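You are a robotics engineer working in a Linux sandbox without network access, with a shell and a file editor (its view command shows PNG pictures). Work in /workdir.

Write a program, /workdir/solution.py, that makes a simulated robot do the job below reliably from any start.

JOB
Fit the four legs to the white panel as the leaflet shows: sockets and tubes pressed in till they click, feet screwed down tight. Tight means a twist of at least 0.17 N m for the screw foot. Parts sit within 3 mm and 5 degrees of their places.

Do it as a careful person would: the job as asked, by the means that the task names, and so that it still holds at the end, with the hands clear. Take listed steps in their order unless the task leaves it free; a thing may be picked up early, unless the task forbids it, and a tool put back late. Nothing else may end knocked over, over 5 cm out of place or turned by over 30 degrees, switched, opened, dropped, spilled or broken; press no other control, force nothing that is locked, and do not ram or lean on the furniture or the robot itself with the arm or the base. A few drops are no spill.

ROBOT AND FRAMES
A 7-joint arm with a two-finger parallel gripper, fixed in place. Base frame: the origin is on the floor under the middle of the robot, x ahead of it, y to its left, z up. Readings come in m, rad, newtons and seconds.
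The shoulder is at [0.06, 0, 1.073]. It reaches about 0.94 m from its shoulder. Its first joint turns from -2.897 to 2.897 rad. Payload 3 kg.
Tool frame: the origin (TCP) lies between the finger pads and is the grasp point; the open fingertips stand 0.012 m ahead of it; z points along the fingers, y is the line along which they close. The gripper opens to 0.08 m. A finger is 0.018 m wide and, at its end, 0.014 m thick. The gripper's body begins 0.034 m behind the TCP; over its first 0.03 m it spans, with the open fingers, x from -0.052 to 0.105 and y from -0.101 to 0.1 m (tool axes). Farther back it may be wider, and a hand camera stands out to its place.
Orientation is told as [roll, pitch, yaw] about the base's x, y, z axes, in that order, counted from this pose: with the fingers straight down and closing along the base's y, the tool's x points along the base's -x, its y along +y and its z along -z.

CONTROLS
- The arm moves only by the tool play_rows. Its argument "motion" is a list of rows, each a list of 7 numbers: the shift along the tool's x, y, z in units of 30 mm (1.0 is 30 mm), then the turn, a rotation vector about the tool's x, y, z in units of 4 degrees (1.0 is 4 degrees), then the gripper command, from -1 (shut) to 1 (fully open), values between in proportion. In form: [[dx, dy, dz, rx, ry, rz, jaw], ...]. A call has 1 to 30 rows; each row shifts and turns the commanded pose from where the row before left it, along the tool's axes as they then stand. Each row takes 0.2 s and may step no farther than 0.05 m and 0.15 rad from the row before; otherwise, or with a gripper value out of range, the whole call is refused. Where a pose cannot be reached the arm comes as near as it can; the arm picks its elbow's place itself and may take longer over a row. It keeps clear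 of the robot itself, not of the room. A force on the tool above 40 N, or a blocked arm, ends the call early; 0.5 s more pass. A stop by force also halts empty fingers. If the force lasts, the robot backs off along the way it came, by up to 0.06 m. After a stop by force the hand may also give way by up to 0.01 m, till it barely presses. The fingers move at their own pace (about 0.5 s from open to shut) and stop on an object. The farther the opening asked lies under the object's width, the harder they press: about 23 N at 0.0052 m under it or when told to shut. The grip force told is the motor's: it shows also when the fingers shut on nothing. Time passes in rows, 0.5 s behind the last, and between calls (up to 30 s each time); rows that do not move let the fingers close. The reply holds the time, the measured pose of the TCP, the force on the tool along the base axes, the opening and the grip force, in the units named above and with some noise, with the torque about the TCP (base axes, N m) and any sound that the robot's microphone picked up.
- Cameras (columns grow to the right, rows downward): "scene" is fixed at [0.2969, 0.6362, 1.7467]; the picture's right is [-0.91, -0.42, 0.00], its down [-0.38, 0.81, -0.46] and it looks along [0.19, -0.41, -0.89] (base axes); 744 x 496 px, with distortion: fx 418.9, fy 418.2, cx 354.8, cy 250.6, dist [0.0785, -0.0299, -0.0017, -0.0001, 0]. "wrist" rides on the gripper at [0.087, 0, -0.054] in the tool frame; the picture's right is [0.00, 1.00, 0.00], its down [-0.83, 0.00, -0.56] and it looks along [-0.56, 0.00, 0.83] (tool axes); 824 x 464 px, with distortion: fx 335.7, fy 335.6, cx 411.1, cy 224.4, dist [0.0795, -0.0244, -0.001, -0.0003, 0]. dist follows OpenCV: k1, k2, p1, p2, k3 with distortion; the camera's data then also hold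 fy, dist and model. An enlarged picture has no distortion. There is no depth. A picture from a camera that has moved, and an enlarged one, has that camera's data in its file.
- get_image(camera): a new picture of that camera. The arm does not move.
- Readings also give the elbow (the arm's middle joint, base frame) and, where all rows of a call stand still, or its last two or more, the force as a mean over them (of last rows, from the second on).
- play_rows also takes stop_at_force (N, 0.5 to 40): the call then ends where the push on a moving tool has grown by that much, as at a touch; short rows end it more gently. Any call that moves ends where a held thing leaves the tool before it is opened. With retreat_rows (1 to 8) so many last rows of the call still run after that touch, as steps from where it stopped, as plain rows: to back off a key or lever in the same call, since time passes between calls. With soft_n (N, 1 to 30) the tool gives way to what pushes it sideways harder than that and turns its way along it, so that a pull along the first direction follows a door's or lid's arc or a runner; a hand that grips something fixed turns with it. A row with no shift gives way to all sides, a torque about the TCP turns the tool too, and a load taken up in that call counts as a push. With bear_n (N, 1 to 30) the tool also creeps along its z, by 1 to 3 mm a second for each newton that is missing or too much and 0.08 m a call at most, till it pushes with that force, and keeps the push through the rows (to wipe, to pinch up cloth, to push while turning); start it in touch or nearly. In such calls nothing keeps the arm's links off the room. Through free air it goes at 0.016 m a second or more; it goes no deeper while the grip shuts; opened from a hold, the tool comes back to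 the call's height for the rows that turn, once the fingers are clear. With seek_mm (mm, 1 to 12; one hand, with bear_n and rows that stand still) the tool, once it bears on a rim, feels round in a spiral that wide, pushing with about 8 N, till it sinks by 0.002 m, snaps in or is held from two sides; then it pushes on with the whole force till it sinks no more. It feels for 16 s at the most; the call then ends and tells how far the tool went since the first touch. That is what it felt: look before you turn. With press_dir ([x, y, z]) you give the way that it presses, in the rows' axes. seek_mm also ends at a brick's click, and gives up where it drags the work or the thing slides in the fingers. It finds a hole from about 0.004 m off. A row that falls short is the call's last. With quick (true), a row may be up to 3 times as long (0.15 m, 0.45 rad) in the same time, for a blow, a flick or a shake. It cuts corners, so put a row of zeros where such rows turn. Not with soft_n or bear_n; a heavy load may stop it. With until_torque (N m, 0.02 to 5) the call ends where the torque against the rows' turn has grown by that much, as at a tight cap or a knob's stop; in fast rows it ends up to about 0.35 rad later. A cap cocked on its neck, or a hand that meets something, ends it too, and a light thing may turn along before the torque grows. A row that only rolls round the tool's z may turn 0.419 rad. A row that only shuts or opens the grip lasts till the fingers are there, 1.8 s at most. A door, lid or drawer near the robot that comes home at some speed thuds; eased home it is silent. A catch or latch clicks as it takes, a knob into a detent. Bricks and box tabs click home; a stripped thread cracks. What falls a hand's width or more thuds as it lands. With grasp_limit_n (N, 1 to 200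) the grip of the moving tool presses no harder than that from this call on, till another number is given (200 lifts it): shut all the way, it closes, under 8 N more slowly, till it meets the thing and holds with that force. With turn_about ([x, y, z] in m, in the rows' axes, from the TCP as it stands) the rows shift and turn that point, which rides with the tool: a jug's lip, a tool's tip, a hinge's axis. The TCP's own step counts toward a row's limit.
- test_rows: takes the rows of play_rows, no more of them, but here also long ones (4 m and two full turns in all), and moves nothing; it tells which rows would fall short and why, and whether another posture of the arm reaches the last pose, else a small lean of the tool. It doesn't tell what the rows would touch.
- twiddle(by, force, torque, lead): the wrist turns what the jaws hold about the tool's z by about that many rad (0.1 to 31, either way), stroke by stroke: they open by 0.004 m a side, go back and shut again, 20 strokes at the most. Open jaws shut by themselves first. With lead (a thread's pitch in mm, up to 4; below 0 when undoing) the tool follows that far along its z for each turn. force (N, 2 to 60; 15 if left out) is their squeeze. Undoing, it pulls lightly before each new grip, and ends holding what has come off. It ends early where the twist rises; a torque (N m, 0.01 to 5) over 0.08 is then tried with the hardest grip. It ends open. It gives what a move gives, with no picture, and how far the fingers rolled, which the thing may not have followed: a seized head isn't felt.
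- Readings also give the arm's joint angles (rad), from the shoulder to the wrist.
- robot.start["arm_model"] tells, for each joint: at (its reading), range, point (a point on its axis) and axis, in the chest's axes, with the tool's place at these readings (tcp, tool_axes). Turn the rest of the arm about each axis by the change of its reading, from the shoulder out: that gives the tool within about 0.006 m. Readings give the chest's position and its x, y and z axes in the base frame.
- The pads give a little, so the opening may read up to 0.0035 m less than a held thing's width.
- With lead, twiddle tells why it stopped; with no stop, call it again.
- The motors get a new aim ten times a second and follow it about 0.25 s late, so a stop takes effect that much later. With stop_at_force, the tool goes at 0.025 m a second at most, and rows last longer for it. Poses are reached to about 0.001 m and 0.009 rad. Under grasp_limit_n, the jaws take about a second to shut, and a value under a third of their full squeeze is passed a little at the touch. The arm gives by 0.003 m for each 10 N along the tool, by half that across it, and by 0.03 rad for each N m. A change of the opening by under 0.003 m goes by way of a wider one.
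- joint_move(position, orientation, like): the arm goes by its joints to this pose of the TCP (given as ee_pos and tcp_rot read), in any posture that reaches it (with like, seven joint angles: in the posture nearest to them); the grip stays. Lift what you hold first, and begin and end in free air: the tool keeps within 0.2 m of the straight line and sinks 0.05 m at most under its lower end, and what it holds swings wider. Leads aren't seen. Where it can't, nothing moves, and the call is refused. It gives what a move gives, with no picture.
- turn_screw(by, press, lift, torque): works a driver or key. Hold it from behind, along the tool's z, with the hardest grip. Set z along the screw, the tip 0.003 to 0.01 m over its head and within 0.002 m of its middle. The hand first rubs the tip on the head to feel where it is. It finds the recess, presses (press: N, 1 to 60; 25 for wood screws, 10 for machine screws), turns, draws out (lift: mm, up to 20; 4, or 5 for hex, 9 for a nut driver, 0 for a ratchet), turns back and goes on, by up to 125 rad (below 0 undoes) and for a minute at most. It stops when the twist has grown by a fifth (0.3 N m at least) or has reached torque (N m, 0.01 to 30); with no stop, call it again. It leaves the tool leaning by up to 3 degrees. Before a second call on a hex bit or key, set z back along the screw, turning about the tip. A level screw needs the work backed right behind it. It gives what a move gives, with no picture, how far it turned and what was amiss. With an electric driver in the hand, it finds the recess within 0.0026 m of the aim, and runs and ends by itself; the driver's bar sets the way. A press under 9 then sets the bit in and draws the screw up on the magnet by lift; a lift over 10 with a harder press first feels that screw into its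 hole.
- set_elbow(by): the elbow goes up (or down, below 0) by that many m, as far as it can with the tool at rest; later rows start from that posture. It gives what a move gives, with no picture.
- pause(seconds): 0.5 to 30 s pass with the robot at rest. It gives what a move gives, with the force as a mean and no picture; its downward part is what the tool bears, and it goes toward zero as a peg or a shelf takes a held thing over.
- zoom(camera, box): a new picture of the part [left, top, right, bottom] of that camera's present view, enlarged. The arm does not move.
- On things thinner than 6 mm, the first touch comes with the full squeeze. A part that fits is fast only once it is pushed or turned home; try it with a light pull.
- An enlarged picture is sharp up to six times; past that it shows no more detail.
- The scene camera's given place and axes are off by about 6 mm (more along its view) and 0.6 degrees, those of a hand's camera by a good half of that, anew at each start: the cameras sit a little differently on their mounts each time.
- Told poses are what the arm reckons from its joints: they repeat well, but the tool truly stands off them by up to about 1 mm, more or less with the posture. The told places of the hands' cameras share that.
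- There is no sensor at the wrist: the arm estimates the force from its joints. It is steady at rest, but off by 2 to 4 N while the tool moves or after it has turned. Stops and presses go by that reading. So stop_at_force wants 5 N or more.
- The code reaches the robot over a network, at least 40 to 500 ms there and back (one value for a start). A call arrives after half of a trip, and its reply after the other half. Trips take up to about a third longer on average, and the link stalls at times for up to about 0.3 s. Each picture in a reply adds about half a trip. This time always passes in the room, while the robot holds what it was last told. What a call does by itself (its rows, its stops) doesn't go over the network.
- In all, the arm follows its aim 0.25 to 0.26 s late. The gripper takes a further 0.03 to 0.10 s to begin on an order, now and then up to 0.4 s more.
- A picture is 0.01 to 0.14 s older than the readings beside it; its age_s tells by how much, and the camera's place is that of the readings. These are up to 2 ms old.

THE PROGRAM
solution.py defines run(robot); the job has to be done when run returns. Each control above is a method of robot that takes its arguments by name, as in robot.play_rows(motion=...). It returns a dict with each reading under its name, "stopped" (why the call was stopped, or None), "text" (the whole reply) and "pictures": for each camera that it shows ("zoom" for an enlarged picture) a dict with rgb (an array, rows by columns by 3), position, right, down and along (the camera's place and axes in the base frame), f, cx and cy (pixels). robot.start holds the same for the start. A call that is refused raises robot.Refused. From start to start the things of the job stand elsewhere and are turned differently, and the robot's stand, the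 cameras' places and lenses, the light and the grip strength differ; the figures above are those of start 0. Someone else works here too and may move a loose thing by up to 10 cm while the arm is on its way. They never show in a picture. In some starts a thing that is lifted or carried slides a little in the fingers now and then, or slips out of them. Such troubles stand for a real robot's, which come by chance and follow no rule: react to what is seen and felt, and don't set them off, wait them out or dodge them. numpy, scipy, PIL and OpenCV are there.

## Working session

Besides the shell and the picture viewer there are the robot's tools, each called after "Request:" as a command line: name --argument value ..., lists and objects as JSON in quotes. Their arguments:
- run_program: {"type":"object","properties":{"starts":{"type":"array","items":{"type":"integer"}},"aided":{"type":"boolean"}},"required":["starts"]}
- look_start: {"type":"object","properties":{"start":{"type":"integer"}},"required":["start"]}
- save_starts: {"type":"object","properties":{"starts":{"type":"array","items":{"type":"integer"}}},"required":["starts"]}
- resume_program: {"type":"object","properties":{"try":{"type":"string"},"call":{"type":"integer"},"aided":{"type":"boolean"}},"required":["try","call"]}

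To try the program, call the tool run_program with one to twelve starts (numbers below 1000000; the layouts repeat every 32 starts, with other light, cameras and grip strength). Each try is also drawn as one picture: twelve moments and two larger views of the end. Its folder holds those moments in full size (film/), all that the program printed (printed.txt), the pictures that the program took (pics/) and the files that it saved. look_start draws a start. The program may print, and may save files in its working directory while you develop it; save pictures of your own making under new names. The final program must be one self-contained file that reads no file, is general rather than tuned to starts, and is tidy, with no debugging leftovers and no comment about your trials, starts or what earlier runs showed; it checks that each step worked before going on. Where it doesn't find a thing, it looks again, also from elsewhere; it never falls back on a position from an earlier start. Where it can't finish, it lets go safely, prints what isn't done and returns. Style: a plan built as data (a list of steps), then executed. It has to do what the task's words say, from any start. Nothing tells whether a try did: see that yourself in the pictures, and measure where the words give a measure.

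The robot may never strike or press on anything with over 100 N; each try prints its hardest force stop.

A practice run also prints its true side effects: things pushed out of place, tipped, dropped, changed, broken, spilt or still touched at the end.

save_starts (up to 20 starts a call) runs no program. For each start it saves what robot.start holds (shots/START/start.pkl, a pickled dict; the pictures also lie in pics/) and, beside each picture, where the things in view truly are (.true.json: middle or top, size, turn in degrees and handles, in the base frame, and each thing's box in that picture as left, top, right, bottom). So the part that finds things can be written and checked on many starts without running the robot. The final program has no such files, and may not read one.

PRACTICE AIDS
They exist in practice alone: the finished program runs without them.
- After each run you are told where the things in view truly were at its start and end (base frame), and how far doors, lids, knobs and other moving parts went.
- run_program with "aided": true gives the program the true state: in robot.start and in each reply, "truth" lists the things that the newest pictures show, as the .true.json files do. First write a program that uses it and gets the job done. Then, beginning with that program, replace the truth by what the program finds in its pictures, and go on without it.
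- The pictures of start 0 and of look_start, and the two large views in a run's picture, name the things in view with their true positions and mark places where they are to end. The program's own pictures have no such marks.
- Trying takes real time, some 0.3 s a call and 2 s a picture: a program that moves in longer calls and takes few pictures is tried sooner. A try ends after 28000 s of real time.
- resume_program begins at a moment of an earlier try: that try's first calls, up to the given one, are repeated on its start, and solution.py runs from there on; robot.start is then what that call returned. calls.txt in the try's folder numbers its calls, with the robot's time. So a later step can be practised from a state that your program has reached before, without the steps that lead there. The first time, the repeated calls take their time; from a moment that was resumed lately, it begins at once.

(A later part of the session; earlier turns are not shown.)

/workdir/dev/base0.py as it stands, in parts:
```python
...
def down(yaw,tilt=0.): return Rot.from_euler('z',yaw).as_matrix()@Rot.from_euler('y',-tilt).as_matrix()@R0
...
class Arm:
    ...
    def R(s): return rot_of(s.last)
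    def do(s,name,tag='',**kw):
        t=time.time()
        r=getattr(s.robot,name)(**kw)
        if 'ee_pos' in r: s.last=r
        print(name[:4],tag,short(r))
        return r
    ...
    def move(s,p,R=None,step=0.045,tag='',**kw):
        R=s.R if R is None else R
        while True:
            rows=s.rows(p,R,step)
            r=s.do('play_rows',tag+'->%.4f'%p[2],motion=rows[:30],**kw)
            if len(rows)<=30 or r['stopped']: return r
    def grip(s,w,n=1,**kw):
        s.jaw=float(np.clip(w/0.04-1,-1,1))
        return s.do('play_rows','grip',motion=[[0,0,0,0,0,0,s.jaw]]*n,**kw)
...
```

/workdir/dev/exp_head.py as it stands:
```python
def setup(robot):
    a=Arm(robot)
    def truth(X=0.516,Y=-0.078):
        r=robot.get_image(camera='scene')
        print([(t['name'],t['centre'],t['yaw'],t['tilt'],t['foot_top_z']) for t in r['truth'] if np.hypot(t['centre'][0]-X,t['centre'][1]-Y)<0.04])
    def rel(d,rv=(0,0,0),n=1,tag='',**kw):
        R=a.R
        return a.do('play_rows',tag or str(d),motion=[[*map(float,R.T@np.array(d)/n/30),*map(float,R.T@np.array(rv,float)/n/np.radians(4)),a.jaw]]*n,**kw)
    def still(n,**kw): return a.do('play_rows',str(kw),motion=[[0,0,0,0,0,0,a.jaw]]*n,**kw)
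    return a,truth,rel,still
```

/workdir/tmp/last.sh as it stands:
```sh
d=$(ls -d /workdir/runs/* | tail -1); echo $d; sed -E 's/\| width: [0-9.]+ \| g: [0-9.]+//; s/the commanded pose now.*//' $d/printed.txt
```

Request:
resume_program --try "runs/007_start1" --call 26 --aided true

```text
start 1: the program ran to its end; ended at 63 s after 28 calls; force stops 1, the hardest at 40 N; side effects: plinth tube3 is still touched; picture: runs/009_start1/film.png
truly, at the start (base frame, m): leg socket middle [0.498, 0.498, 0.758], turned -14.0 degrees; leg tube middle [0.65, -0.367, 0.784], turned 4.0 degrees; screw foot middle [0.633, -0.475, 0.756], turned 21.0 degrees; leg socket middle [0.716, 0.484, 0.758], turned 97.0 degrees; leg tube middle [0.728, -0.341, 0.784], turned -26.0 degrees; screw foot middle [0.531, -0.194, 0.756], turned 174.0 degrees; leg socket middle [0.697, 0.349, 0.758], turned 83.0 degrees; leg tube middle [0.815, -0.154, 0.784], turned -96.0 degrees; screw foot middle [0.454, -0.366, 0.756], turned -66.0 degrees; leg socket middle [0.475, 0.362, 0.758], turned 152.0 degrees; leg tube middle [0.641, -0.26, 0.784], turned -145.0 degrees; screw foot middle [0.44, -0.189, 0.756], turned -14.0 degrees
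truly, at the end (base frame, m): leg socket middle [0.498, 0.498, 0.758], turned -14.0 degrees; leg tube middle [0.65, -0.367, 0.784], turned 4.0 degrees; screw foot middle [0.633, -0.475, 0.756], turned 21.0 degrees; leg tube middle [0.728, -0.341, 0.784], turned -26.0 degrees; screw foot middle [0.531, -0.194, 0.756], turned 174.0 degrees; leg tube middle [0.815, -0.154, 0.784], turned -96.0 degrees; screw foot middle [0.454, -0.366, 0.756], turned -66.0 degrees; leg socket middle [0.516, -0.078, 0.772], turned 180.0 degrees; leg tube middle [0.517, -0.078, 0.813], turned -145.0 degrees; screw foot middle [0.44, -0.189, 0.756], turned -14.0 degrees; bottom panel middle [0.596, 0.05, 0.749], turned -90.0 degrees; leaflet middle [0.861, 0.115, 0.873], turned -88.0 degrees
```

```bash
bash /workdir/tmp/last.sh
```

```text
/workdir/runs/009_start1
play [-0.4  -0.4   0.05] t: 38.8 | p: [0.5167 -0.0773 0.8749] | r: [-0.003 0.004 0.005] | F: [-1.5 0.9 0.0] | moment: [-0.06 -0.18 0.05] 
play [-0.35 -0.35  0.05] t: 39.8 | p: [0.516 -0.0783 0.8747] | r: [0.004 0.0 -0.004] | F: [-1.4 1.3 -0.1] | moment: [-0.1 -0.14 0.06] 
play [0.   0.15 0.15] t: 40.7 | p: [0.5161 -0.0783 0.8747] | r: [0.004 0.0 -0.004] | F: [-1.2 1.6 0.3] | moment: [-0.13 -0.16 0.05] 
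play [0, 0, -18] t: 42.6 | p: [0.5159 -0.0784 0.8567] | r: [0.002 0.002 -0.004] | F: [-1.9 0.1 -1.2] | moment: [-0.2 -0.17 0.11] 
play [0, 0, -1] t: 43.5 | p: [0.516 -0.0787 0.8558] | r: [0.002 0.002 -0.004] | F: [-2.4 0.7 0.1] | moment: [-0.2 -0.14 0.1] 
play [0, 0, -1] t: 44.5 | p: [0.5159 -0.0787 0.8544] | r: [0.004 0.002 -0.004] | F: [-1.7 1.1 -1.0] | moment: [-0.21 -0.12 0.1] 
play [0, 0, -1] t: 45.4 | p: [0.5159 -0.0787 0.8544] | r: [0.004 0.0 -0.004] | F: [-1.6 1.1 -1.2] | moment: [-0.17 -0.14 0.14] 
play [0, 0, -1] t: 46.3 | p: [0.5158 -0.0786 0.8531] | r: [0.002 0.0 -0.004] | F: [-1.8 1.0 -0.4] | moment: [-0.18 -0.12 0.11] 
play [0, 0, -1] t: 47.3 | p: [0.5157 -0.0786 0.8519] | r: [0.004 0.0 -0.004] | F: [-1.1 1.2 -0.1] | moment: [-0.15 -0.04 0.09] 
play [0, 0, -1] t: 48.2 | p: [0.516 -0.0787 0.8506] | r: [0.004 0.0 -0.004] | F: [-0.9 1.3 -0.4] | moment: [-0.16 -0.02 0.09] 
play [0, 0, -1] t: 49.1 | p: [0.516 -0.0782 0.85] | r: [-0.002 0.002 -0.006] | F: [-2.5 -0.6 1.2] | moment: [-0.33 0.07 0.1] 
play [0, 0, -1] t: 50.1 | p: [0.5159 -0.0783 0.8499] | r: [0.002 0.002 -0.003] | F: [-1.4 0.1 0.7] | moment: [-0.25 0.07 0.06] 
play [0, 0, -1] t: 51.0 | p: [0.5159 -0.0785 0.8495] | r: [0.002 0.0 -0.003] | F: [-1.8 0.5 2.8] | moment: [-0.17 0.08 0.08] 
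play [0, 0, -1] t: 52.0 | p: [0.516 -0.0783 0.8485] | r: [0.0 0.0 -0.005] | F: [-2.8 1.0 4.1] | moment: [-0.23 0.05 0.07]  | heard: snap pop
[('leg socket', [0.516, -0.078, 0.766], 180.0, 1, [0.748, 0.785]), ('leg tube', [0.516, -0.078, 0.807], -145.0, 1, [0.763, 0.852])]
play [0, 0, -1] t: 53.2 | p: [0.516 -0.078 0.8484] | r: [-0.004 0.0 -0.004] | F: [-3.3 0.6 5.5] | moment: [-0.19 0.05 0.12] 
play [0, 0, -1] t: 54.2 | p: [0.516 -0.078 0.8484] | r: [-0.004 -0.001 -0.004] | F: [-4.3 0.6 8.6] | moment: [-0.19 0.05 0.1] 
play [0, 0, -1] t: 55.1 | p: [0.5161 -0.0779 0.8483] | r: [-0.004 -0.001 -0.004] | F: [-5.2 0.8 11.1] | moment: [-0.2 0.03 0.1] 
play [0, 0, -1] t: 56.0 | p: [0.5162 -0.0779 0.8483] | r: [-0.004 -0.001 -0.004] | F: [-6.0 0.8 13.7] | moment: [-0.15 0.04 0.12] 
[('leg socket', [0.516, -0.078, 0.766], 180.0, 1, [0.748, 0.784]), ('leg tube', [0.517, -0.078, 0.807], -145.0, 1, [0.763, 0.852])]
play [0, 0, 1.5] t: 57.3 | p: [0.5163 -0.0779 0.8483] | r: [-0.004 -0.001 -0.004] | F: [-5.1 0.8 11.4] | moment: [-0.18 0.01 0.11] 
play [0, 0, 1.5] t: 58.3 | p: [0.5164 -0.0779 0.8484] | r: [-0.004 -0.001 -0.004] | F: [-3.3 0.6 7.0] | moment: [-0.18 -0.05 0.08] 
play [0, 0, 1.5] t: 59.2 | p: [0.5164 -0.0779 0.8484] | r: [-0.002 -0.001 -0.004] | F: [-2.5 0.5 3.7] | moment: [-0.23 -0.08 0.12] 
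play [0, 0, 1.5] t: 60.1 | p: [0.5163 -0.0779 0.8485] | r: [0.0 -0.002 -0.003] | F: [-1.4 0.8 0.7] | moment: [-0.18 -0.09 0.11] 
play [0, 0, 1.5] t: 61.1 | p: [0.5163 -0.078 0.8498] | r: [0.0 0.0 -0.003] | F: [-0.8 0.8 -0.6] | moment: [-0.12 -0.08 0.06] 
play [0, 0, 1.5] t: 62.0 | p: [0.5162 -0.0781 0.852] | r: [0.0 0.0 -0.003] | F: [-0.2 0.7 -0.7] | moment: [-0.12 0.06 0.04] 
play [0, 0, 1.5] t: 62.9 | p: [0.5162 -0.0782 0.8538] | r: [0.0 0.0 -0.003] | F: [-0.5 0.7 -1.1] | moment: [-0.14 0.0 0.02] 
[('leg socket', [0.516, -0.078, 0.772], 180.0, 1, [0.753, 0.79]), ('leg tube', [0.517, -0.078, 0.813], -145.0, 1, [0.768, 0.857])]
                                                                                                                                                                                                                                                                                                                                                                                                                                                                                                                                                                                                                                                                                                                                                                                                                                                                                                                                                                                                                                                                                                                                                                                                                                                                                                                                                                                                                                                                                                                                                                                                                                                                                                                                                                                                                                    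                                                                                                                                                                                                                                                                                                                                                                                                                                                                                                                                                                                                                                                                                                                                                                                                                                                                                                                                                                                                                                                                                                                                                                                                                                                                                    
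```

```bash
cd /workdir; sed -i 's/\$d\/printed.txt/$d\/printed.txt | grep -v "^ *$"/' tmp/last.sh
cat dev/base0.py dev/exp_head.py - > solution.py <<'E'
def run(robot):
    a,truth,rel,still=setup(robot)
    X,Y=0.516,-0.078
    for k in range(3):
        e=(np.array([X,Y,0.875])-a.p)*1000*0.5; rv=Rot.from_matrix(down(0)@a.R.T).as_rotvec()*0.5
        rel(np.round(e,2),rv)
    rel([0,0,-22],n=6)
    a.grip(0.031,n=3); truth()
    for k in range(16):
        r=rel([0,0,-1])
        if 'heard' in r['text']: break
    truth()
    rel([0,0,3]); a.grip(0)
    for k in range(8):
        r=rel([0,0.7,0])
        if 'heard' in r['text']: break
    truth()
    rel([0,-0.7*(k+1),0])
    rel([0,0,5])
    for k in range(10):
        r=rel([0,0,-1.5])
        if 'heard' in r['text']: break
    truth()
    print(' '*3000)
E
```

```text
(no output)
```

Request:
resume_program --try "runs/007_start1" --call 26 --aided true

```text
start 1: the program ran to its end; ended at 65 s after 30 calls; force stops 0; side effects: plinth tube3 is still touched; picture: runs/010_start1/film.png
truly, at the start (base frame, m): leg socket middle [0.498, 0.498, 0.758], turned -14.0 degrees; leg tube middle [0.65, -0.367, 0.784], turned 4.0 degrees; screw foot middle [0.633, -0.475, 0.756], turned 21.0 degrees; leg socket middle [0.716, 0.484, 0.758], turned 97.0 degrees; leg tube middle [0.728, -0.341, 0.784], turned -26.0 degrees; screw foot middle [0.531, -0.194, 0.756], turned 174.0 degrees; leg socket middle [0.697, 0.349, 0.758], turned 83.0 degrees; leg tube middle [0.815, -0.154, 0.784], turned -96.0 degrees; screw foot middle [0.454, -0.366, 0.756], turned -66.0 degrees; leg socket middle [0.475, 0.362, 0.758], turned 152.0 degrees; leg tube middle [0.641, -0.26, 0.784], turned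 -145.0 degrees; screw foot middle [0.44, -0.189, 0.756], turned -14.0 degrees
truly, at the end (base frame, m): leg socket middle [0.498, 0.498, 0.758], turned -14.0 degrees; leg tube middle [0.65, -0.367, 0.784], turned 4.0 degrees; screw foot middle [0.633, -0.475, 0.756], turned 21.0 degrees; leg tube middle [0.728, -0.341, 0.784], turned -26.0 degrees; screw foot middle [0.531, -0.194, 0.756], turned 174.0 degrees; leg tube middle [0.815, -0.154, 0.784], turned -96.0 degrees; screw foot middle [0.454, -0.366, 0.756], turned -66.0 degrees; leg socket middle [0.516, -0.078, 0.766], turned 180.0 degrees; leg tube middle [0.516, -0.078, 0.807], turned -145.0 degrees; screw foot middle [0.44, -0.189, 0.756], turned -14.0 degrees; bottom panel middle [0.596, 0.05, 0.749], turned -90.0 degrees; leaflet middle [0.861, 0.115, 0.873], turned -88.0 degrees
```

```bash
bash /workdir/tmp/last.sh | tail -n +5
```

```text
play [0, 0, -22] t: 42.6 | p: [0.5158 -0.0784 0.8526] | r: [0.002 0.002 -0.004] | F: [-2.0 0.3 -0.7] | moment: [-0.25 -0.17 0.13] 
play grip t: 44.1 | p: [0.5159 -0.0784 0.8523] | r: [0.002 0.002 -0.004] | F: [-1.5 0.8 -0.2] | mean force: [-1.71 0.73 -0.22] | moment: [-0.11 -0.27 0.13] 
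[('leg socket', [0.516, -0.078, 0.766], 180.0, 0, [0.748, 0.784]), ('leg tube', [0.516, -0.078, 0.808], -145.0, 0, [0.764, 0.852])]
play [0, 0, -1] t: 45.4 | p: [0.5159 -0.0783 0.8523] | r: [0.002 0.002 -0.004] | F: [-1.8 1.1 -0.5] | moment: [-0.13 -0.29 0.16] 
play [0, 0, -1] t: 46.3 | p: [0.5161 -0.0785 0.851] | r: [0.002 0.002 -0.004] | F: [-1.6 1.0 -0.1] | moment: [-0.09 -0.23 0.1] 
play [0, 0, -1] t: 47.3 | p: [0.5158 -0.0785 0.8497] | r: [0.002 0.002 -0.004] | F: [-1.1 1.2 0.1] | moment: [-0.09 -0.13 0.1] 
play [0, 0, -1] t: 48.2 | p: [0.5159 -0.0784 0.849] | r: [0.002 0.002 -0.004] | F: [-1.0 0.9 1.0] | moment: [-0.14 -0.08 0.09] 
play [0, 0, -1] t: 49.1 | p: [0.516 -0.0784 0.8489] | r: [0.002 0.0 -0.004] | F: [-1.0 1.1 2.8] | moment: [-0.12 -0.05 0.08] 
play [0, 0, -1] t: 50.1 | p: [0.5163 -0.0786 0.8477] | r: [0.002 0.0 -0.004] | F: [-0.9 0.7 3.8] | moment: [-0.08 -0.02 0.05]  | heard: snap
[('leg socket', [0.516, -0.078, 0.766], 180.0, 0, [0.748, 0.784]), ('leg tube', [0.516, -0.078, 0.807], -145.0, 0, [0.763, 0.851])]
play [0, 0, 3] t: 51.4 | p: [0.5162 -0.0784 0.8497] | r: [0.002 0.002 -0.004] | F: [-1.2 0.2 0.0] | moment: [-0.09 -0.04 0.06] 
play grip t: 52.5 | p: [0.5163 -0.0782 0.8498] | r: [0.002 0.0 -0.004] | F: [-0.9 1.2 -0.2] | mean force: [-0.91 0.98 -0.1] | moment: [-0.09 -0.11 0.07] 
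play [0, 0.7, 0] t: 53.4 | p: [0.516 -0.0775 0.8499] | r: [-0.002 0.0 -0.003] | F: [-1.1 -1.8 0.1] | moment: [-0.15 -0.13 0.06]  | heard: pop
[('leg socket', [0.515, -0.078, 0.766], 180.0, 0, [0.748, 0.784]), ('leg tube', [0.515, -0.078, 0.807], -145.0, 0, [0.763, 0.851])]
play [0, -0.7, 0] t: 54.7 | p: [0.516 -0.0777 0.8499] | r: [0.0 0.002 -0.003] | F: [-1.5 -1.2 0.0] | moment: [-0.09 -0.08 0.09] 
play [0, 0, 5] t: 55.6 | p: [0.5162 -0.078 0.8546] | r: [0.002 0.002 -0.003] | F: [-1.0 0.6 -0.7] | moment: [-0.13 -0.03 0.05] 
play [0, 0, -1.5] t: 56.6 | p: [0.5163 -0.0778 0.8533] | r: [0.002 0.002 -0.003] | F: [-0.8 0.4 0.1] | moment: [-0.15 0.05 0.08] 
play [0, 0, -1.5] t: 57.5 | p: [0.5162 -0.0778 0.8517] | r: [0.002 0.002 -0.003] | F: [-1.6 0.4 0.5] | moment: [-0.16 -0.08 0.11] 
play [0, 0, -1.5] t: 58.5 | p: [0.5163 -0.0781 0.8512] | r: [0.002 0.002 -0.003] | F: [-1.7 0.5 1.3] | moment: [-0.17 -0.11 0.05] 
play [0, 0, -1.5] t: 59.4 | p: [0.5163 -0.0779 0.8497] | r: [0.002 0.002 -0.003] | F: [-2.1 1.1 4.0] | moment: [-0.14 -0.07 0.09] 
play [0, 0, -1.5] t: 60.3 | p: [0.5164 -0.0779 0.8497] | r: [0.002 0.002 -0.003] | F: [-2.8 1.2 6.4] | moment: [-0.16 -0.05 0.08] 
play [0, 0, -1.5] t: 61.2 | p: [0.5165 -0.078 0.8497] | r: [0.002 0.002 -0.003] | F: [-4.1 2.0 12.7] | moment: [-0.2 0.02 0.07] 
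play [0, 0, -1.5] t: 62.2 | p: [0.5166 -0.078 0.8497] | r: [0.002 0.002 -0.003] | F: [-4.7 1.5 14.9] | moment: [-0.14 0.08 0.11] 
play [0, 0, -1.5] t: 63.1 | p: [0.5168 -0.0781 0.8497] | r: [0.002 0.0 -0.003] | F: [-6.4 2.0 19.8] | moment: [-0.18 0.04 0.1] 
play [0, 0, -1.5] t: 64.0 | p: [0.5167 -0.078 0.8499] | r: [0.002 -0.002 -0.003] | F: [-4.8 1.2 22.3] | moment: [-0.18 0.09 0.1] 
play [0, 0, -1.5] t: 64.9 | p: [0.5168 -0.0781 0.8498] | r: [0.002 -0.003 -0.003] | F: [-6.7 0.9 27.7] | moment: [-0.11 0.03 0.12] 
[('leg socket', [0.516, -0.078, 0.766], 180.0, 0, [0.748, 0.784]), ('leg tube', [0.516, -0.078, 0.807], -145.0, 0, [0.763, 0.851])]
```

```bash
cd /workdir; cat runs/010_start1/calls.txt | tr '\n' ';' | sed 's/play_rows/p/g' | cut -c300-700
cat dev/base0.py dev/exp_head.py - > solution.py <<'E'
def run(robot):
    a,truth,rel,still=setup(robot)
    a.jaw=0.031/0.04-1
    a.grip(0)
    for k in range(5):
        r=rel([0,0,-1.2])
    for k in range(8):
        r=rel([0,0.5,0])
        if 'heard' in r['text']: break
    truth()
    rel([0,-0.5*(k+1),0])
    rel([0,0,22],n=6); truth()
    rel([0,0,-11],n=6)
    for k in range(8):
        r=rel([0,0,-1.5])
        if 'heard' in r['text']: break
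    truth()
    print(' '*3000)
E
```

```text
7.8 s p;27 38.8 s p;28 39.8 s p;29 40.7 s p;30 42.6 s p;31 44.1 s p;32 44.4 s get_image;33 45.4 s p;34 46.3 s p;35 47.3 s p;36 48.2 s p;37 49.1 s p;38 50.1 s p;39 50.3 s get_image;40 51.4 s p;41 52.5 s p;42 53.4 s p;43 53.6 s get_image;44 54.7 s p;45 55.6 s p;46 56.6 s p;47 57.5 s p;48 58.5 s p;49 59.4 s p;50 60.3 s p;51 61.2 s p;52 62.2 s p;53 63.1 s p;54 64.0 s p;55 64.9 s p;56 65.2 s get_image;
```

Request:
resume_program --try "runs/010_start1" --call 39 --aided true

```text
start 1: the program ran to its end; ended at 77 s after 28 calls; force stops 0; side effects: plinth tube3 is still touched; picture: runs/011_start1/film.png
truly, at the start (base frame, m): leg socket middle [0.498, 0.498, 0.758], turned -14.0 degrees; leg tube middle [0.65, -0.367, 0.784], turned 4.0 degrees; screw foot middle [0.633, -0.475, 0.756], turned 21.0 degrees; leg socket middle [0.716, 0.484, 0.758], turned 97.0 degrees; leg tube middle [0.728, -0.341, 0.784], turned -26.0 degrees; screw foot middle [0.531, -0.194, 0.756], turned 174.0 degrees; leg socket middle [0.697, 0.349, 0.758], turned 83.0 degrees; leg tube middle [0.815, -0.154, 0.784], turned -96.0 degrees; screw foot middle [0.454, -0.366, 0.756], turned -66.0 degrees; leg socket middle [0.475, 0.362, 0.758], turned 152.0 degrees; leg tube middle [0.641, -0.26, 0.784], turned -145.0 degrees; screw foot middle [0.44, -0.189, 0.756], turned -14.0 degrees
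truly, at the end (base frame, m): leg socket middle [0.498, 0.498, 0.758], turned -14.0 degrees; leg tube middle [0.65, -0.367, 0.784], turned 4.0 degrees; screw foot middle [0.633, -0.475, 0.756], turned 21.0 degrees; leg tube middle [0.728, -0.341, 0.784], turned -26.0 degrees; screw foot middle [0.531, -0.194, 0.756], turned 174.0 degrees; leg tube middle [0.815, -0.154, 0.784], turned -96.0 degrees; screw foot middle [0.454, -0.366, 0.756], turned -66.0 degrees; leg socket middle [0.516, -0.078, 0.766], turned -180.0 degrees; leg tube middle [0.516, -0.078, 0.807], turned -145.0 degrees; screw foot middle [0.44, -0.189, 0.756], turned -14.0 degrees; bottom panel middle [0.596, 0.05, 0.749], turned -90.0 degrees; leaflet middle [0.861, 0.115, 0.873], turned -88.0 degrees
```

```bash
bash /workdir/tmp/last.sh
```

```text
/workdir/runs/011_start1
play grip t: 51.6 | p: [0.5164 -0.0786 0.8482] | r: [-0.002 0.0 -0.006] | F: [-2.0 0.7 4.7] | mean force: [-1.93 0.65 4.48] | moment: [-0.17 -0.03 0.06]  | heard: pop
play [0, 0, -1.2] t: 52.5 | p: [0.5165 -0.0785 0.8482] | r: [-0.002 0.0 -0.006] | F: [-3.0 1.2 5.9] | moment: [-0.19 -0.09 0.09] 
play [0, 0, -1.2] t: 53.4 | p: [0.5166 -0.0782 0.8481] | r: [-0.002 -0.002 -0.006] | F: [-4.5 0.8 11.2] | moment: [-0.18 -0.08 0.06] 
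play [0, 0, -1.2] t: 54.4 | p: [0.5168 -0.0781 0.848] | r: [-0.003 -0.003 0.002] | F: [-5.3 0.8 15.2] | moment: [0.01 -0.04 0.04] 
play [0, 0, -1.2] t: 55.3 | p: [0.5168 -0.078 0.848] | r: [-0.003 -0.003 0.002] | F: [-4.3 0.3 16.5] | moment: [-0.1 0.0 0.11] 
play [0, 0, -1.2] t: 56.2 | p: [0.5168 -0.0781 0.8479] | r: [-0.003 -0.005 0.002] | F: [-4.9 0.1 19.0] | moment: [-0.08 0.04 0.13] 
play [0, 0.5, 0] t: 57.2 | p: [0.5168 -0.0781 0.8479] | r: [-0.003 -0.005 0.002] | F: [-4.5 0.4 19.5] | moment: [-0.08 0.04 0.12] 
play [0, 0.5, 0] t: 58.1 | p: [0.5168 -0.0781 0.8479] | r: [-0.003 -0.005 0.002] | F: [-4.8 0.5 19.3] | moment: [-0.09 -0.01 0.12] 
play [0, 0.5, 0] t: 59.0 | p: [0.5169 -0.078 0.8479] | r: [-0.003 -0.005 0.002] | F: [-6.9 -1.0 20.0] | moment: [-0.17 -0.09 0.08] 
play [0, 0.5, 0] t: 60.0 | p: [0.5169 -0.0778 0.8479] | r: [-0.005 -0.007 0.0] | F: [-4.9 -2.5 19.0] | moment: [-0.15 -0.13 0.06] 
play [0, 0.5, 0] t: 60.9 | p: [0.5169 -0.0777 0.8479] | r: [-0.005 -0.007 0.0] | F: [-4.8 -2.3 19.2] | moment: [-0.18 -0.13 0.07] 
play [0, 0.5, 0] t: 61.8 | p: [0.5169 -0.0772 0.8478] | r: [-0.007 -0.007 -0.001] | F: [-5.5 -4.4 19.6] | moment: [-0.2 -0.06 0.07] 
play [0, 0.5, 0] t: 62.7 | p: [0.5169 -0.0772 0.8478] | r: [-0.005 -0.007 -0.002] | F: [-5.2 -4.3 19.4] | moment: [-0.19 -0.06 0.09] 
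play [0, 0.5, 0] t: 63.7 | p: [0.5169 -0.0768 0.8478] | r: [-0.009 -0.007 -0.002] | F: [-4.7 -5.9 19.4] | moment: [-0.21 -0.04 0.08] 
[('leg socket', [0.516, -0.078, 0.766], -180.0, 0, [0.748, 0.784]), ('leg tube', [0.516, -0.077, 0.807], -145.0, 0, [0.763, 0.851])]
play [0, -4.0, 0] t: 64.9 | p: [0.5168 -0.0776 0.8477] | r: [0.001 -0.009 0.0] | F: [-3.7 2.1 18.8] | moment: [0.07 -0.07 0.06] 
play [0, 0, 22] t: 66.9 | p: [0.5159 -0.0783 0.8625] | r: [-0.002 -0.002 0.004] | F: [-0.6 1.0 -0.3] | moment: [-0.07 0.05 0.02] 
[('leg socket', [0.515, -0.078, 0.781], -180.0, 0, [0.763, 0.799]), ('leg tube', [0.515, -0.078, 0.822], -145.0, 0, [0.778, 0.866])]
play [0, 0, -11] t: 69.2 | p: [0.5163 -0.078 0.8519] | r: [-0.002 -0.002 0.004] | F: [-0.3 1.1 0.8] | moment: [-0.05 -0.03 0.08] 
play [0, 0, -1.5] t: 70.1 | p: [0.5161 -0.0782 0.8506] | r: [-0.002 -0.002 0.004] | F: [0.2 1.5 0.2] | moment: [-0.08 0.01 0.06] 
play [0, 0, -1.5] t: 71.0 | p: [0.5163 -0.0784 0.8493] | r: [-0.002 -0.002 0.004] | F: [0.1 1.2 0.3] | moment: [0.01 -0.01 0.03] 
play [0, 0, -1.5] t: 72.0 | p: [0.5165 -0.0783 0.849] | r: [-0.002 -0.002 0.004] | F: [-0.3 1.3 3.0] | moment: [0.05 0.03 0.07] 
play [0, 0, -1.5] t: 72.9 | p: [0.5165 -0.0782 0.8476] | r: [0.0 -0.002 0.004] | F: [-1.6 1.6 3.9] | moment: [-0.06 -0.06 0.13] 
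play [0, 0, -1.5] t: 73.8 | p: [0.5166 -0.0782 0.8476] | r: [0.0 -0.002 0.004] | F: [-2.9 1.6 8.3] | moment: [0.01 0.02 0.1] 
play [0, 0, -1.5] t: 74.8 | p: [0.5166 -0.0783 0.8476] | r: [0.0 -0.002 0.004] | F: [-3.4 1.9 10.6] | moment: [-0.02 0.08 0.12] 
play [0, 0, -1.5] t: 75.7 | p: [0.5168 -0.0783 0.8476] | r: [0.0 -0.003 0.004] | F: [-5.0 2.1 16.7] | moment: [0.01 0.11 0.07] 
play [0, 0, -1.5] t: 76.7 | p: [0.5168 -0.0783 0.8476] | r: [0.0 -0.003 0.004] | F: [-3.9 1.3 18.3] | moment: [-0.04 0.12 0.09] 
[('leg socket', [0.516, -0.078, 0.766], -180.0, 0, [0.748, 0.784]), ('leg tube', [0.516, -0.078, 0.807], -145.0, 0, [0.763, 0.851])]
```

```bash
cd /workdir; sed -i 's/s\/\\| width: \[0-9.\]+ \\| g: \[0-9.\]+\/\/; //' tmp/last.sh; cat tmp/last.sh
cat dev/base0.py dev/exp_head.py - > solution.py <<'E'
def run(robot):
    a,truth,rel,still=setup(robot)
    X,Y=0.516,-0.078
    a.jaw=0.031/0.04-1
    rel([0,0,5]); a.grip(0.08)
    a.move([X,Y,0.92],down(0))
    P=[0.454,-0.366,0.767]
    a.move([P[0],P[1],0.92],down(0))
    a.move([P[0],P[1],P[2]+0.03],down(0))
    a.move(P,down(0),stop_at_force=8)
    a.grip(0)
    a.move([P[0],P[1],0.92],down(0))
    a.move([X,Y,0.92],down(0)); a.move([X,Y,0.885],down(0))
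    for k in range(4):
        e=(np.array([X,Y,0.885])-a.p)*1000*0.5; rv=Rot.from_matrix(down(0)@a.R.T).as_rotvec()*0.5
        rel(np.round(e,2),rv)
    rel([0,0,-11],n=6)
    a.grip(0.056,n=3); truth()
    a.do('twiddle',by=12,force=3,lead=3); truth()
    print(' '*3000)
E
```

```text
d=$(ls -d /workdir/runs/* | tail -1); echo $d; sed -E 's/the commanded pose now.*//' $d/printed.txt | grep -v "^ *$"
```

Request:
resume_program --try "runs/010_start1" --call 39 --aided true

```text
start 1: the program ran to its end; ended at 78 s after 19 calls; force stops 0; side effects: plinth foot2 is still touched; picture: runs/012_start1/film.png
truly, at the start (base frame, m): leg socket middle [0.498, 0.498, 0.758], turned -14.0 degrees; leg tube middle [0.65, -0.367, 0.784], turned 4.0 degrees; screw foot middle [0.633, -0.475, 0.756], turned 21.0 degrees; leg socket middle [0.716, 0.484, 0.758], turned 97.0 degrees; leg tube middle [0.728, -0.341, 0.784], turned -26.0 degrees; screw foot middle [0.531, -0.194, 0.756], turned 174.0 degrees; leg socket middle [0.697, 0.349, 0.758], turned 83.0 degrees; leg tube middle [0.815, -0.154, 0.784], turned -96.0 degrees; screw foot middle [0.454, -0.366, 0.756], turned -66.0 degrees; leg socket middle [0.475, 0.362, 0.758], turned 152.0 degrees; leg tube middle [0.641, -0.26, 0.784], turned -145.0 degrees; screw foot middle [0.44, -0.189, 0.756], turned -14.0 degrees
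truly, at the end (base frame, m): leg socket middle [0.498, 0.498, 0.758], turned -14.0 degrees; leg tube middle [0.65, -0.367, 0.784], turned 4.0 degrees; screw foot middle [0.633, -0.475, 0.756], turned 21.0 degrees; leg tube middle [0.728, -0.341, 0.784], turned -26.0 degrees; screw foot middle [0.531, -0.194, 0.756], turned 174.0 degrees; leg socket middle [0.697, 0.349, 0.758], turned 83.0 degrees; leg tube middle [0.815, -0.154, 0.784], turned -96.0 degrees; screw foot middle [0.515, -0.078, 0.86], turned -98.0 degrees; leg socket middle [0.516, -0.078, 0.766], turned -179.0 degrees; leg tube middle [0.516, -0.078, 0.807], turned -144.0 degrees; screw foot middle [0.44, -0.189, 0.756], turned -14.0 degrees; bottom panel middle [0.596, 0.05, 0.749], turned -90.0 degrees; leaflet middle [0.861, 0.115, 0.873], turned -88.0 degrees
```

```bash
bash /workdir/tmp/last.sh | tail -8; tail -6 /workdir/runs/012*/calls.txt
```

```text
play [-0.5   0.1  -0.05] t: 67.3 | p: [0.5162 -0.0776 0.8851] | r: [-0.002 0.003 0.0] | F: [1.1 0.2 -0.4] | moment: [0.14 0.12 -0.12] | width: 0.048 | g: 21.3
play [-0.1  -0.2  -0.05] t: 68.3 | p: [0.5163 -0.0776 0.8851] | r: [-0.002 0.003 0.0] | F: [1.0 0.2 -0.5] | moment: [0.16 0.11 -0.13] | width: 0.048 | g: 21.4
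play [-0.15 -0.2  -0.05] t: 69.2 | p: [0.5152 -0.0787 0.8847] | r: [0.002 -0.009 0.0] | F: [1.3 0.2 -0.7] | moment: [0.16 0.12 -0.08] | width: 0.048 | g: 20.8
play [0, 0, -11] t: 71.2 | p: [0.5157 -0.0782 0.8737] | r: [0.002 -0.009 0.0] | F: [1.6 0.2 -1.3] | moment: [0.2 0.21 -0.09] | width: 0.048 | g: 20.3
play grip t: 72.7 | p: [0.5157 -0.0783 0.8737] | r: [0.002 -0.009 0.0] | F: [1.5 -0.4 -0.9] | mean force: [1.61 -0.33 -0.86] | moment: [0.28 0.19 -0.07] | width: 0.0559 | g: 0.0
[('screw foot', [0.516, -0.078, 0.86], -67.0, 0, [0.844, 0.876]), ('leg socket', [0.516, -0.078, 0.766], 180.0, 0, [0.748, 0.784]), ('leg tube', [0.516, -0.078, 0.807], -145.0, 0, [0.763, 0.851])]
twid  t: 77.9 | p: [0.5156 -0.0781 0.8734] | r: [0.003 -0.004 -0.543] | F: [1.0 0.3 -2.5] | moment: [0.08 0.3 -0.08] | width: 0.0484 | g: 2.7 | heard: pop | fingers rolled: 0.541 | strokes: 1 | stopped: it has come off its thread and is still held
[('screw foot', [0.515, -0.078, 0.86], -98.0, 0, [0.844, 0.876]), ('leg socket', [0.516, -0.078, 0.766], -179.0, 0, [0.748, 0.784]), ('leg tube', [0.516, -0.078, 0.807], -144.0, 0, [0.763, 0.851])]
53 69.2 s play_rows
54 71.2 s play_rows
55 72.7 s play_rows
56 73.0 s get_image
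57 77.9 s twiddle
58 78.1 s get_image
```

```bash
cd /workdir; 
cat dev/base0.py dev/exp_head.py - > solution.py <<'E'
def run(robot):
    a,truth,rel,still=setup(robot)
    X,Y=0.516,-0.078
    a.jaw=0.031/0.04-1
    rel([0,0,5]); a.grip(0.04,n=2)
    rel([0,4,0]); still(3)
    for F in (1,1.25,1.5,1.75,2,2.5,3,3.5,4,5,6,8):
        r=a.grip(0,n=4,grasp_limit_n=F)
        if 'heard' in r: break
    truth()
    print(' '*3000)
E
```

```text
(no output)
```

Request:
resume_program --try "runs/010_start1" --call 39 --aided true

```text
start 1: the program ran to its end; ended at 58 s after 6 calls; force stops 0; side effects: plinth tube3 is still touched; picture: runs/013_start1/film.png
truly, at the start (base frame, m): leg socket middle [0.498, 0.498, 0.758], turned -14.0 degrees; leg tube middle [0.65, -0.367, 0.784], turned 4.0 degrees; screw foot middle [0.633, -0.475, 0.756], turned 21.0 degrees; leg socket middle [0.716, 0.484, 0.758], turned 97.0 degrees; leg tube middle [0.728, -0.341, 0.784], turned -26.0 degrees; screw foot middle [0.531, -0.194, 0.756], turned 174.0 degrees; leg socket middle [0.697, 0.349, 0.758], turned 83.0 degrees; leg tube middle [0.815, -0.154, 0.784], turned -96.0 degrees; screw foot middle [0.454, -0.366, 0.756], turned -66.0 degrees; leg socket middle [0.475, 0.362, 0.758], turned 152.0 degrees; leg tube middle [0.641, -0.26, 0.784], turned -145.0 degrees; screw foot middle [0.44, -0.189, 0.756], turned -14.0 degrees
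truly, at the end (base frame, m): leg socket middle [0.498, 0.498, 0.758], turned -14.0 degrees; leg tube middle [0.65, -0.367, 0.784], turned 4.0 degrees; screw foot middle [0.633, -0.475, 0.756], turned 21.0 degrees; leg tube middle [0.728, -0.341, 0.784], turned -26.0 degrees; screw foot middle [0.531, -0.194, 0.756], turned 174.0 degrees; leg tube middle [0.815, -0.154, 0.784], turned -96.0 degrees; screw foot middle [0.454, -0.366, 0.756], turned -66.0 degrees; leg socket middle [0.516, -0.077, 0.768], turned -180.0 degrees; leg tube middle [0.516, -0.076, 0.809], turned -145.0 degrees; screw foot middle [0.44, -0.189, 0.756], turned -14.0 degrees; bottom panel middle [0.596, 0.05, 0.749], turned -90.0 degrees; leaflet middle [0.861, 0.115, 0.873], turned -88.0 degrees
```

```bash
bash /workdir/tmp/last.sh
```

```text
/workdir/runs/013_start1
play [0, 0, 5] t: 51.4 | p: [0.5159 -0.0786 0.8511] | r: [0.002 0.002 -0.004] | F: [-0.8 0.5 0.2] | moment: [-0.1 0.01 0.05] | width: 0.0308 | g: 0.0
play grip t: 52.5 | p: [0.5159 -0.0786 0.8511] | r: [0.002 0.002 -0.004] | F: [-1.1 0.3 -0.3] | mean force: [-0.95 0.39 -0.2] | moment: [-0.08 -0.04 0.09] | width: 0.0396 | g: 0.0
play [0, 4, 0] t: 53.4 | p: [0.5161 -0.0739 0.8514] | r: [0.002 0.002 -0.004] | F: [-1.1 -0.6 0.0] | moment: [0.02 -0.05 0.03] | width: 0.0396 | g: 0.0
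play {} t: 54.8 | p: [0.5162 -0.0743 0.852] | r: [0.002 0.002 -0.004] | F: [-1.0 -0.3 -0.2] | mean force: [-1.06 -0.42 -0.13] | moment: [0.01 -0.03 0.05] | width: 0.0396 | g: 0.0
play grip t: 57.1 | p: [0.5162 -0.0744 0.8521] | r: [0.002 0.002 -0.004] | F: [-0.8 -0.4 -0.4] | mean force: [-0.91 -0.42 -0.34] | moment: [0.0 -0.04 0.07] | width: 0.0275 | g: 0.8 | heard: pop
[('leg socket', [0.516, -0.077, 0.768], -180.0, 2, [0.749, 0.787]), ('leg tube', [0.516, -0.076, 0.809], -145.0, 2, [0.764, 0.854])]
```

```bash
cd /workdir; 
cat dev/base0.py dev/exp_head.py - > solution.py <<'E'
def run(robot):
    a,truth,rel,still=setup(robot)
    a.jaw=-1
    a.grip(0,n=4,grasp_limit_n=1)
    for k in range(14):
        r=rel([0,0.2,0],n=2)
        if 'heard' in r: break
    else:
      for F in (1,1.25,1.5,1.75,2,2.5,3,3.5,4,5,6,8):
        r=a.grip(0,n=4,grasp_limit_n=F)
        if 'heard' in r: break
    truth()
    print(' '*3000)
E
```

```text
(no output)
```

Request:
resume_program --try "runs/010_start1" --call 41 --aided true

```text
start 1: the program ran to its end; ended at 59 s after 6 calls; force stops 0; side effects: plinth tube3 is still touched; picture: runs/014_start1/film.png
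truly, at the start (base frame, m): leg socket middle [0.498, 0.498, 0.758], turned -14.0 degrees; leg tube middle [0.65, -0.367, 0.784], turned 4.0 degrees; screw foot middle [0.633, -0.475, 0.756], turned 21.0 degrees; leg socket middle [0.716, 0.484, 0.758], turned 97.0 degrees; leg tube middle [0.728, -0.341, 0.784], turned -26.0 degrees; screw foot middle [0.531, -0.194, 0.756], turned 174.0 degrees; leg socket middle [0.697, 0.349, 0.758], turned 83.0 degrees; leg tube middle [0.815, -0.154, 0.784], turned -96.0 degrees; screw foot middle [0.454, -0.366, 0.756], turned -66.0 degrees; leg socket middle [0.475, 0.362, 0.758], turned 152.0 degrees; leg tube middle [0.641, -0.26, 0.784], turned -145.0 degrees; screw foot middle [0.44, -0.189, 0.756], turned -14.0 degrees
truly, at the end (base frame, m): leg socket middle [0.498, 0.498, 0.758], turned -14.0 degrees; leg tube middle [0.65, -0.367, 0.784], turned 4.0 degrees; screw foot middle [0.633, -0.475, 0.756], turned 21.0 degrees; leg tube middle [0.728, -0.341, 0.784], turned -26.0 degrees; screw foot middle [0.531, -0.194, 0.756], turned 174.0 degrees; leg tube middle [0.815, -0.154, 0.784], turned -96.0 degrees; screw foot middle [0.454, -0.366, 0.756], turned -66.0 degrees; leg socket middle [0.516, -0.078, 0.766], turned 180.0 degrees; leg tube middle [0.515, -0.077, 0.807], turned -145.0 degrees; screw foot middle [0.44, -0.189, 0.756], turned -14.0 degrees; bottom panel middle [0.596, 0.05, 0.749], turned -90.0 degrees; leaflet middle [0.861, 0.115, 0.873], turned -88.0 degrees
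```

```bash
bash /workdir/tmp/last.sh
```

```text
/workdir/runs/014_start1
play grip t: 54.0 | p: [0.5163 -0.0781 0.85] | r: [0.002 0.0 -0.004] | F: [-1.3 0.2 -0.4] | mean force: [-1.1 0.56 -0.45] | moment: [-0.08 -0.06 0.07] | width: 0.0273 | g: 1.8
play [0, 0.2, 0] t: 55.1 | p: [0.5163 -0.0781 0.85] | r: [0.002 0.0 -0.004] | F: [-1.4 0.3 -0.4] | moment: [-0.08 -0.06 0.06] | width: 0.0273 | g: 1.5
play [0, 0.2, 0] t: 56.3 | p: [0.5163 -0.0781 0.85] | r: [0.002 0.0 -0.004] | F: [-1.5 0.2 -0.6] | moment: [-0.07 -0.06 0.08] | width: 0.0273 | g: 2.7
play [0, 0.2, 0] t: 57.4 | p: [0.5163 -0.0781 0.85] | r: [0.002 0.0 -0.004] | F: [-1.2 0.1 -0.3] | moment: [-0.06 -0.04 0.05] | width: 0.0273 | g: 2.0
play [0, 0.2, 0] t: 58.5 | p: [0.5159 -0.077 0.85] | r: [0.0 0.0 -0.004] | F: [-1.2 -0.8 0.8] | moment: [-0.15 -0.08 0.08] | width: 0.0275 | g: 3.0 | heard: pop
[('leg socket', [0.516, -0.078, 0.766], 180.0, 0, [0.748, 0.784]), ('leg tube', [0.515, -0.077, 0.807], -145.0, 1, [0.763, 0.852])]
```

```bash
cd /workdir; tail -1 runs/014*/calls.txt
cat dev/base0.py dev/exp_head.py - > solution.py <<'E'
def run(robot):
    a,truth,rel,still=setup(robot)
    X,Y=0.516,-0.078
    a.grip(0.05,n=2,grasp_limit_n=200)
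    a.move([X,Y,0.88],down(0)); a.grip(0); truth()
    a.move([X,Y,0.865],down(0))
    for k in range(8):
        r=rel([0,0,-1.5])
        if 'heard' in r: break
    truth()
    a.move([X,Y,0.9],down(0)); truth()
    if 'heard' not in r:
        R=down(0,-0.8)
        a.move([X+0.1,Y,0.9],R)
        a.move([X+0.05,Y,0.80],R)
        a.move([X+0.03,Y+0.02,0.80],R,stop_at_force=8)
        robot.zoom(camera='scene',box=[280,220,430,320])
    print(' '*3000)
E
```

```text
47 58.8 s get_image
```

Request:
resume_program --try "runs/014_start1" --call 47 --aided true

```text
start 1: the program ran to its end; ended at 78 s after 20 calls; force stops 0; side effects: none; picture: runs/015_start1/film.png
truly, at the start (base frame, m): leg socket middle [0.498, 0.498, 0.758], turned -14.0 degrees; leg tube middle [0.65, -0.367, 0.784], turned 4.0 degrees; screw foot middle [0.633, -0.475, 0.756], turned 21.0 degrees; leg socket middle [0.716, 0.484, 0.758], turned 97.0 degrees; leg tube middle [0.728, -0.341, 0.784], turned -26.0 degrees; screw foot middle [0.531, -0.194, 0.756], turned 174.0 degrees; leg socket middle [0.697, 0.349, 0.758], turned 83.0 degrees; leg tube middle [0.815, -0.154, 0.784], turned -96.0 degrees; screw foot middle [0.454, -0.366, 0.756], turned -66.0 degrees; leg socket middle [0.475, 0.362, 0.758], turned 152.0 degrees; leg tube middle [0.641, -0.26, 0.784], turned -145.0 degrees; screw foot middle [0.44, -0.189, 0.756], turned -14.0 degrees
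truly, at the end (base frame, m): leg socket middle [0.498, 0.498, 0.758], turned -14.0 degrees; leg tube middle [0.65, -0.367, 0.784], turned 4.0 degrees; screw foot middle [0.633, -0.475, 0.756], turned 21.0 degrees; leg socket middle [0.716, 0.484, 0.758], turned 97.0 degrees; leg tube middle [0.728, -0.341, 0.784], turned -26.0 degrees; screw foot middle [0.531, -0.194, 0.756], turned 174.0 degrees; leg socket middle [0.697, 0.349, 0.758], turned 83.0 degrees; leg tube middle [0.815, -0.154, 0.784], turned -96.0 degrees; screw foot middle [0.454, -0.366, 0.756], turned -66.0 degrees; leg socket middle [0.516, -0.078, 0.766], turned -180.0 degrees; leg tube middle [0.516, -0.078, 0.807], turned -145.0 degrees; screw foot middle [0.44, -0.189, 0.756], turned -14.0 degrees; bottom panel middle [0.596, 0.05, 0.749], turned -90.0 degrees; leaflet middle [0.861, 0.115, 0.873], turned -88.0 degrees
```

```bash
bash /workdir/tmp/last.sh
```

```text
/workdir/runs/015_start1
play grip t: 60.2 | p: [0.5161 -0.0769 0.8502] | r: [0.0 0.0 -0.004] | F: [-1.8 0.5 0.1] | mean force: [-1.79 0.27 0.26] | moment: [-0.14 -0.14 0.08] | width: 0.0504 | g: 0.0
play ->0.8800 t: 61.1 | p: [0.5159 -0.0789 0.8794] | r: [0.0 0.0 0.006] | F: [-0.1 1.2 -0.8] | moment: [-0.16 -0.01 0.0] | width: 0.0504 | g: 0.0
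play grip t: 62.3 | p: [0.5161 -0.079 0.8792] | r: [0.0 0.0 0.006] | F: [0.2 0.6 -0.4] | mean force: [0.12 0.68 -0.26] | moment: [-0.08 0.01 0.02] | width: 0.0 | g: 14.6
[('leg socket', [0.516, -0.078, 0.766], 180.0, 0, [0.748, 0.784]), ('leg tube', [0.516, -0.078, 0.807], -145.0, 0, [0.763, 0.851])]
play ->0.8650 t: 63.5 | p: [0.5155 -0.0774 0.8655] | r: [0.0 0.0 -0.005] | F: [0.2 0.7 0.2] | moment: [-0.01 0.1 0.08] | width: 0.0 | g: 14.7
play [0, 0, -1.5] t: 64.5 | p: [0.5155 -0.0772 0.8644] | r: [0.0 0.0 -0.005] | F: [-0.2 0.7 0.8] | moment: [-0.07 0.04 0.08] | width: 0.0 | g: 14.0
play [0, 0, -1.5] t: 65.4 | p: [0.5156 -0.0771 0.864] | r: [0.0 0.0 -0.005] | F: [-0.9 0.0 3.8] | moment: [0.0 0.03 0.02] | width: 0.0 | g: 14.2
play [0, 0, -1.5] t: 66.3 | p: [0.5158 -0.0772 0.864] | r: [0.002 0.0 -0.005] | F: [-3.4 0.3 9.2] | moment: [0.01 0.05 0.01] | width: 0.0 | g: 14.6
play [0, 0, -1.5] t: 67.3 | p: [0.5159 -0.0772 0.864] | r: [0.002 0.0 -0.005] | F: [-4.0 0.7 11.6] | moment: [0.0 0.07 0.03] | width: 0.0 | g: 14.8
play [0, 0, -1.5] t: 68.2 | p: [0.5165 -0.0773 0.864] | r: [0.002 0.0 -0.005] | F: [-6.4 1.1 16.7] | moment: [-0.04 0.11 0.01] | width: 0.0 | g: 14.4
play [0, 0, -1.5] t: 69.1 | p: [0.5168 -0.0774 0.864] | r: [0.002 0.0 -0.005] | F: [-6.7 1.8 19.3] | moment: [-0.04 0.17 0.0] | width: 0.0 | g: 14.7
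play [0, 0, -1.5] t: 70.0 | p: [0.5166 -0.0775 0.8639] | r: [0.002 -0.004 -0.005] | F: [-6.1 2.5 23.7] | moment: [-0.02 0.16 0.02] | width: 0.0 | g: 14.6
play [0, 0, -1.5] t: 71.0 | p: [0.5167 -0.0774 0.8639] | r: [0.0 -0.002 -0.005] | F: [-7.5 1.1 26.7] | moment: [-0.01 0.2 0.01] | width: 0.0 | g: 14.7
[('leg socket', [0.516, -0.078, 0.766], 180.0, 0, [0.748, 0.784]), ('leg tube', [0.516, -0.078, 0.807], -145.0, 0, [0.763, 0.851])]
play ->0.9000 t: 72.3 | p: [0.5149 -0.0773 0.8887] | r: [0.0 -0.002 0.003] | F: [-1.8 0.4 0.0] | moment: [0.01 -0.22 0.08] | width: 0.0 | g: 14.9
[('leg socket', [0.516, -0.078, 0.766], -180.0, 0, [0.748, 0.784]), ('leg tube', [0.516, -0.078, 0.807], -145.0, 0, [0.763, 0.851])]
play ->0.9000 t: 74.5 | p: [0.6167 -0.0787 0.9001] | r: [-0.007 0.803 -0.003] | F: [-1.9 0.8 0.9] | moment: [-0.13 -0.11 0.09] | width: 0.0 | g: 14.5
play ->0.8000 t: 75.9 | p: [0.5656 -0.0776 0.8003] | r: [0.007 0.804 0.003] | F: [-1.0 0.5 2.5] | moment: [-0.14 -0.06 0.05] | width: 0.0 | g: 14.9
play ->0.8000 t: 77.7 | p: [0.5467 -0.0578 0.7998] | r: [-0.002 0.796 -0.002] | F: [-1.5 -0.2 -1.1] | moment: [0.11 -0.08 0.0] | width: 0.0 | g: 15.1
```

```bash
cd /workdir; tail -1 runs/015*/calls.txt
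cat dev/base0.py dev/exp_head.py - > solution.py <<'E'
def run(robot):
    a,truth,rel,still=setup(robot)
    X,Y=0.516,-0.078
    a.move([X+0.07,Y+0.02,0.83]); a.move([X+0.07,Y+0.02,0.95])
    R=down(0.785,0.5); u=np.array([0.707,0.707,0]); C=np.array([X,Y,0])
    a.move(C-u*0.06+[0,0,0.95],R)
    a.move(C-u*0.05+[0,0,0.80],R)
    a.move(C-u*0.036+[0,0,0.782],R,stop_at_force=6)
    for k in range(10):
        r=rel([0,0,-1.5])
        if 'heard' in r or r['wrist_force'][2]>20: break
    truth()
    robot.zoom(camera='scene',box=[280,220,430,320])
    robot.get_image(camera='wrist')
    print(' '*3000)
E
```

```text
67 77.9 s zoom
```

Request:
resume_program --try "runs/015_start1" --call 67 --aided true

```text
start 1: the program ran to its end; ended at 93 s after 14 calls; force stops 0; side effects: plinth socket3 is still touched; plinth tube3 is still touched; picture: runs/016_start1/film.png
truly, at the start (base frame, m): leg socket middle [0.498, 0.498, 0.758], turned -14.0 degrees; leg tube middle [0.65, -0.367, 0.784], turned 4.0 degrees; screw foot middle [0.633, -0.475, 0.756], turned 21.0 degrees; leg socket middle [0.716, 0.484, 0.758], turned 97.0 degrees; leg tube middle [0.728, -0.341, 0.784], turned -26.0 degrees; screw foot middle [0.531, -0.194, 0.756], turned 174.0 degrees; leg socket middle [0.697, 0.349, 0.758], turned 83.0 degrees; leg tube middle [0.815, -0.154, 0.784], turned -96.0 degrees; screw foot middle [0.454, -0.366, 0.756], turned -66.0 degrees; leg socket middle [0.475, 0.362, 0.758], turned 152.0 degrees; leg tube middle [0.641, -0.26, 0.784], turned -145.0 degrees; screw foot middle [0.44, -0.189, 0.756], turned -14.0 degrees
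truly, at the end (base frame, m): leg socket middle [0.498, 0.498, 0.758], turned -14.0 degrees; leg tube middle [0.65, -0.367, 0.784], turned 4.0 degrees; screw foot middle [0.633, -0.475, 0.756], turned 21.0 degrees; leg socket middle [0.716, 0.484, 0.758], turned 97.0 degrees; leg tube middle [0.728, -0.341, 0.784], turned -26.0 degrees; screw foot middle [0.531, -0.194, 0.756], turned 174.0 degrees; leg socket middle [0.697, 0.349, 0.758], turned 83.0 degrees; leg tube middle [0.815, -0.154, 0.784], turned -96.0 degrees; screw foot middle [0.454, -0.366, 0.756], turned -66.0 degrees; leg socket middle [0.516, -0.078, 0.766], turned -180.0 degrees; leg tube middle [0.516, -0.078, 0.807], turned -145.0 degrees; screw foot middle [0.44, -0.189, 0.756], turned -14.0 degrees; bottom panel middle [0.596, 0.05, 0.749], turned -90.0 degrees; leaflet middle [0.861, 0.115, 0.873], turned -88.0 degrees
```

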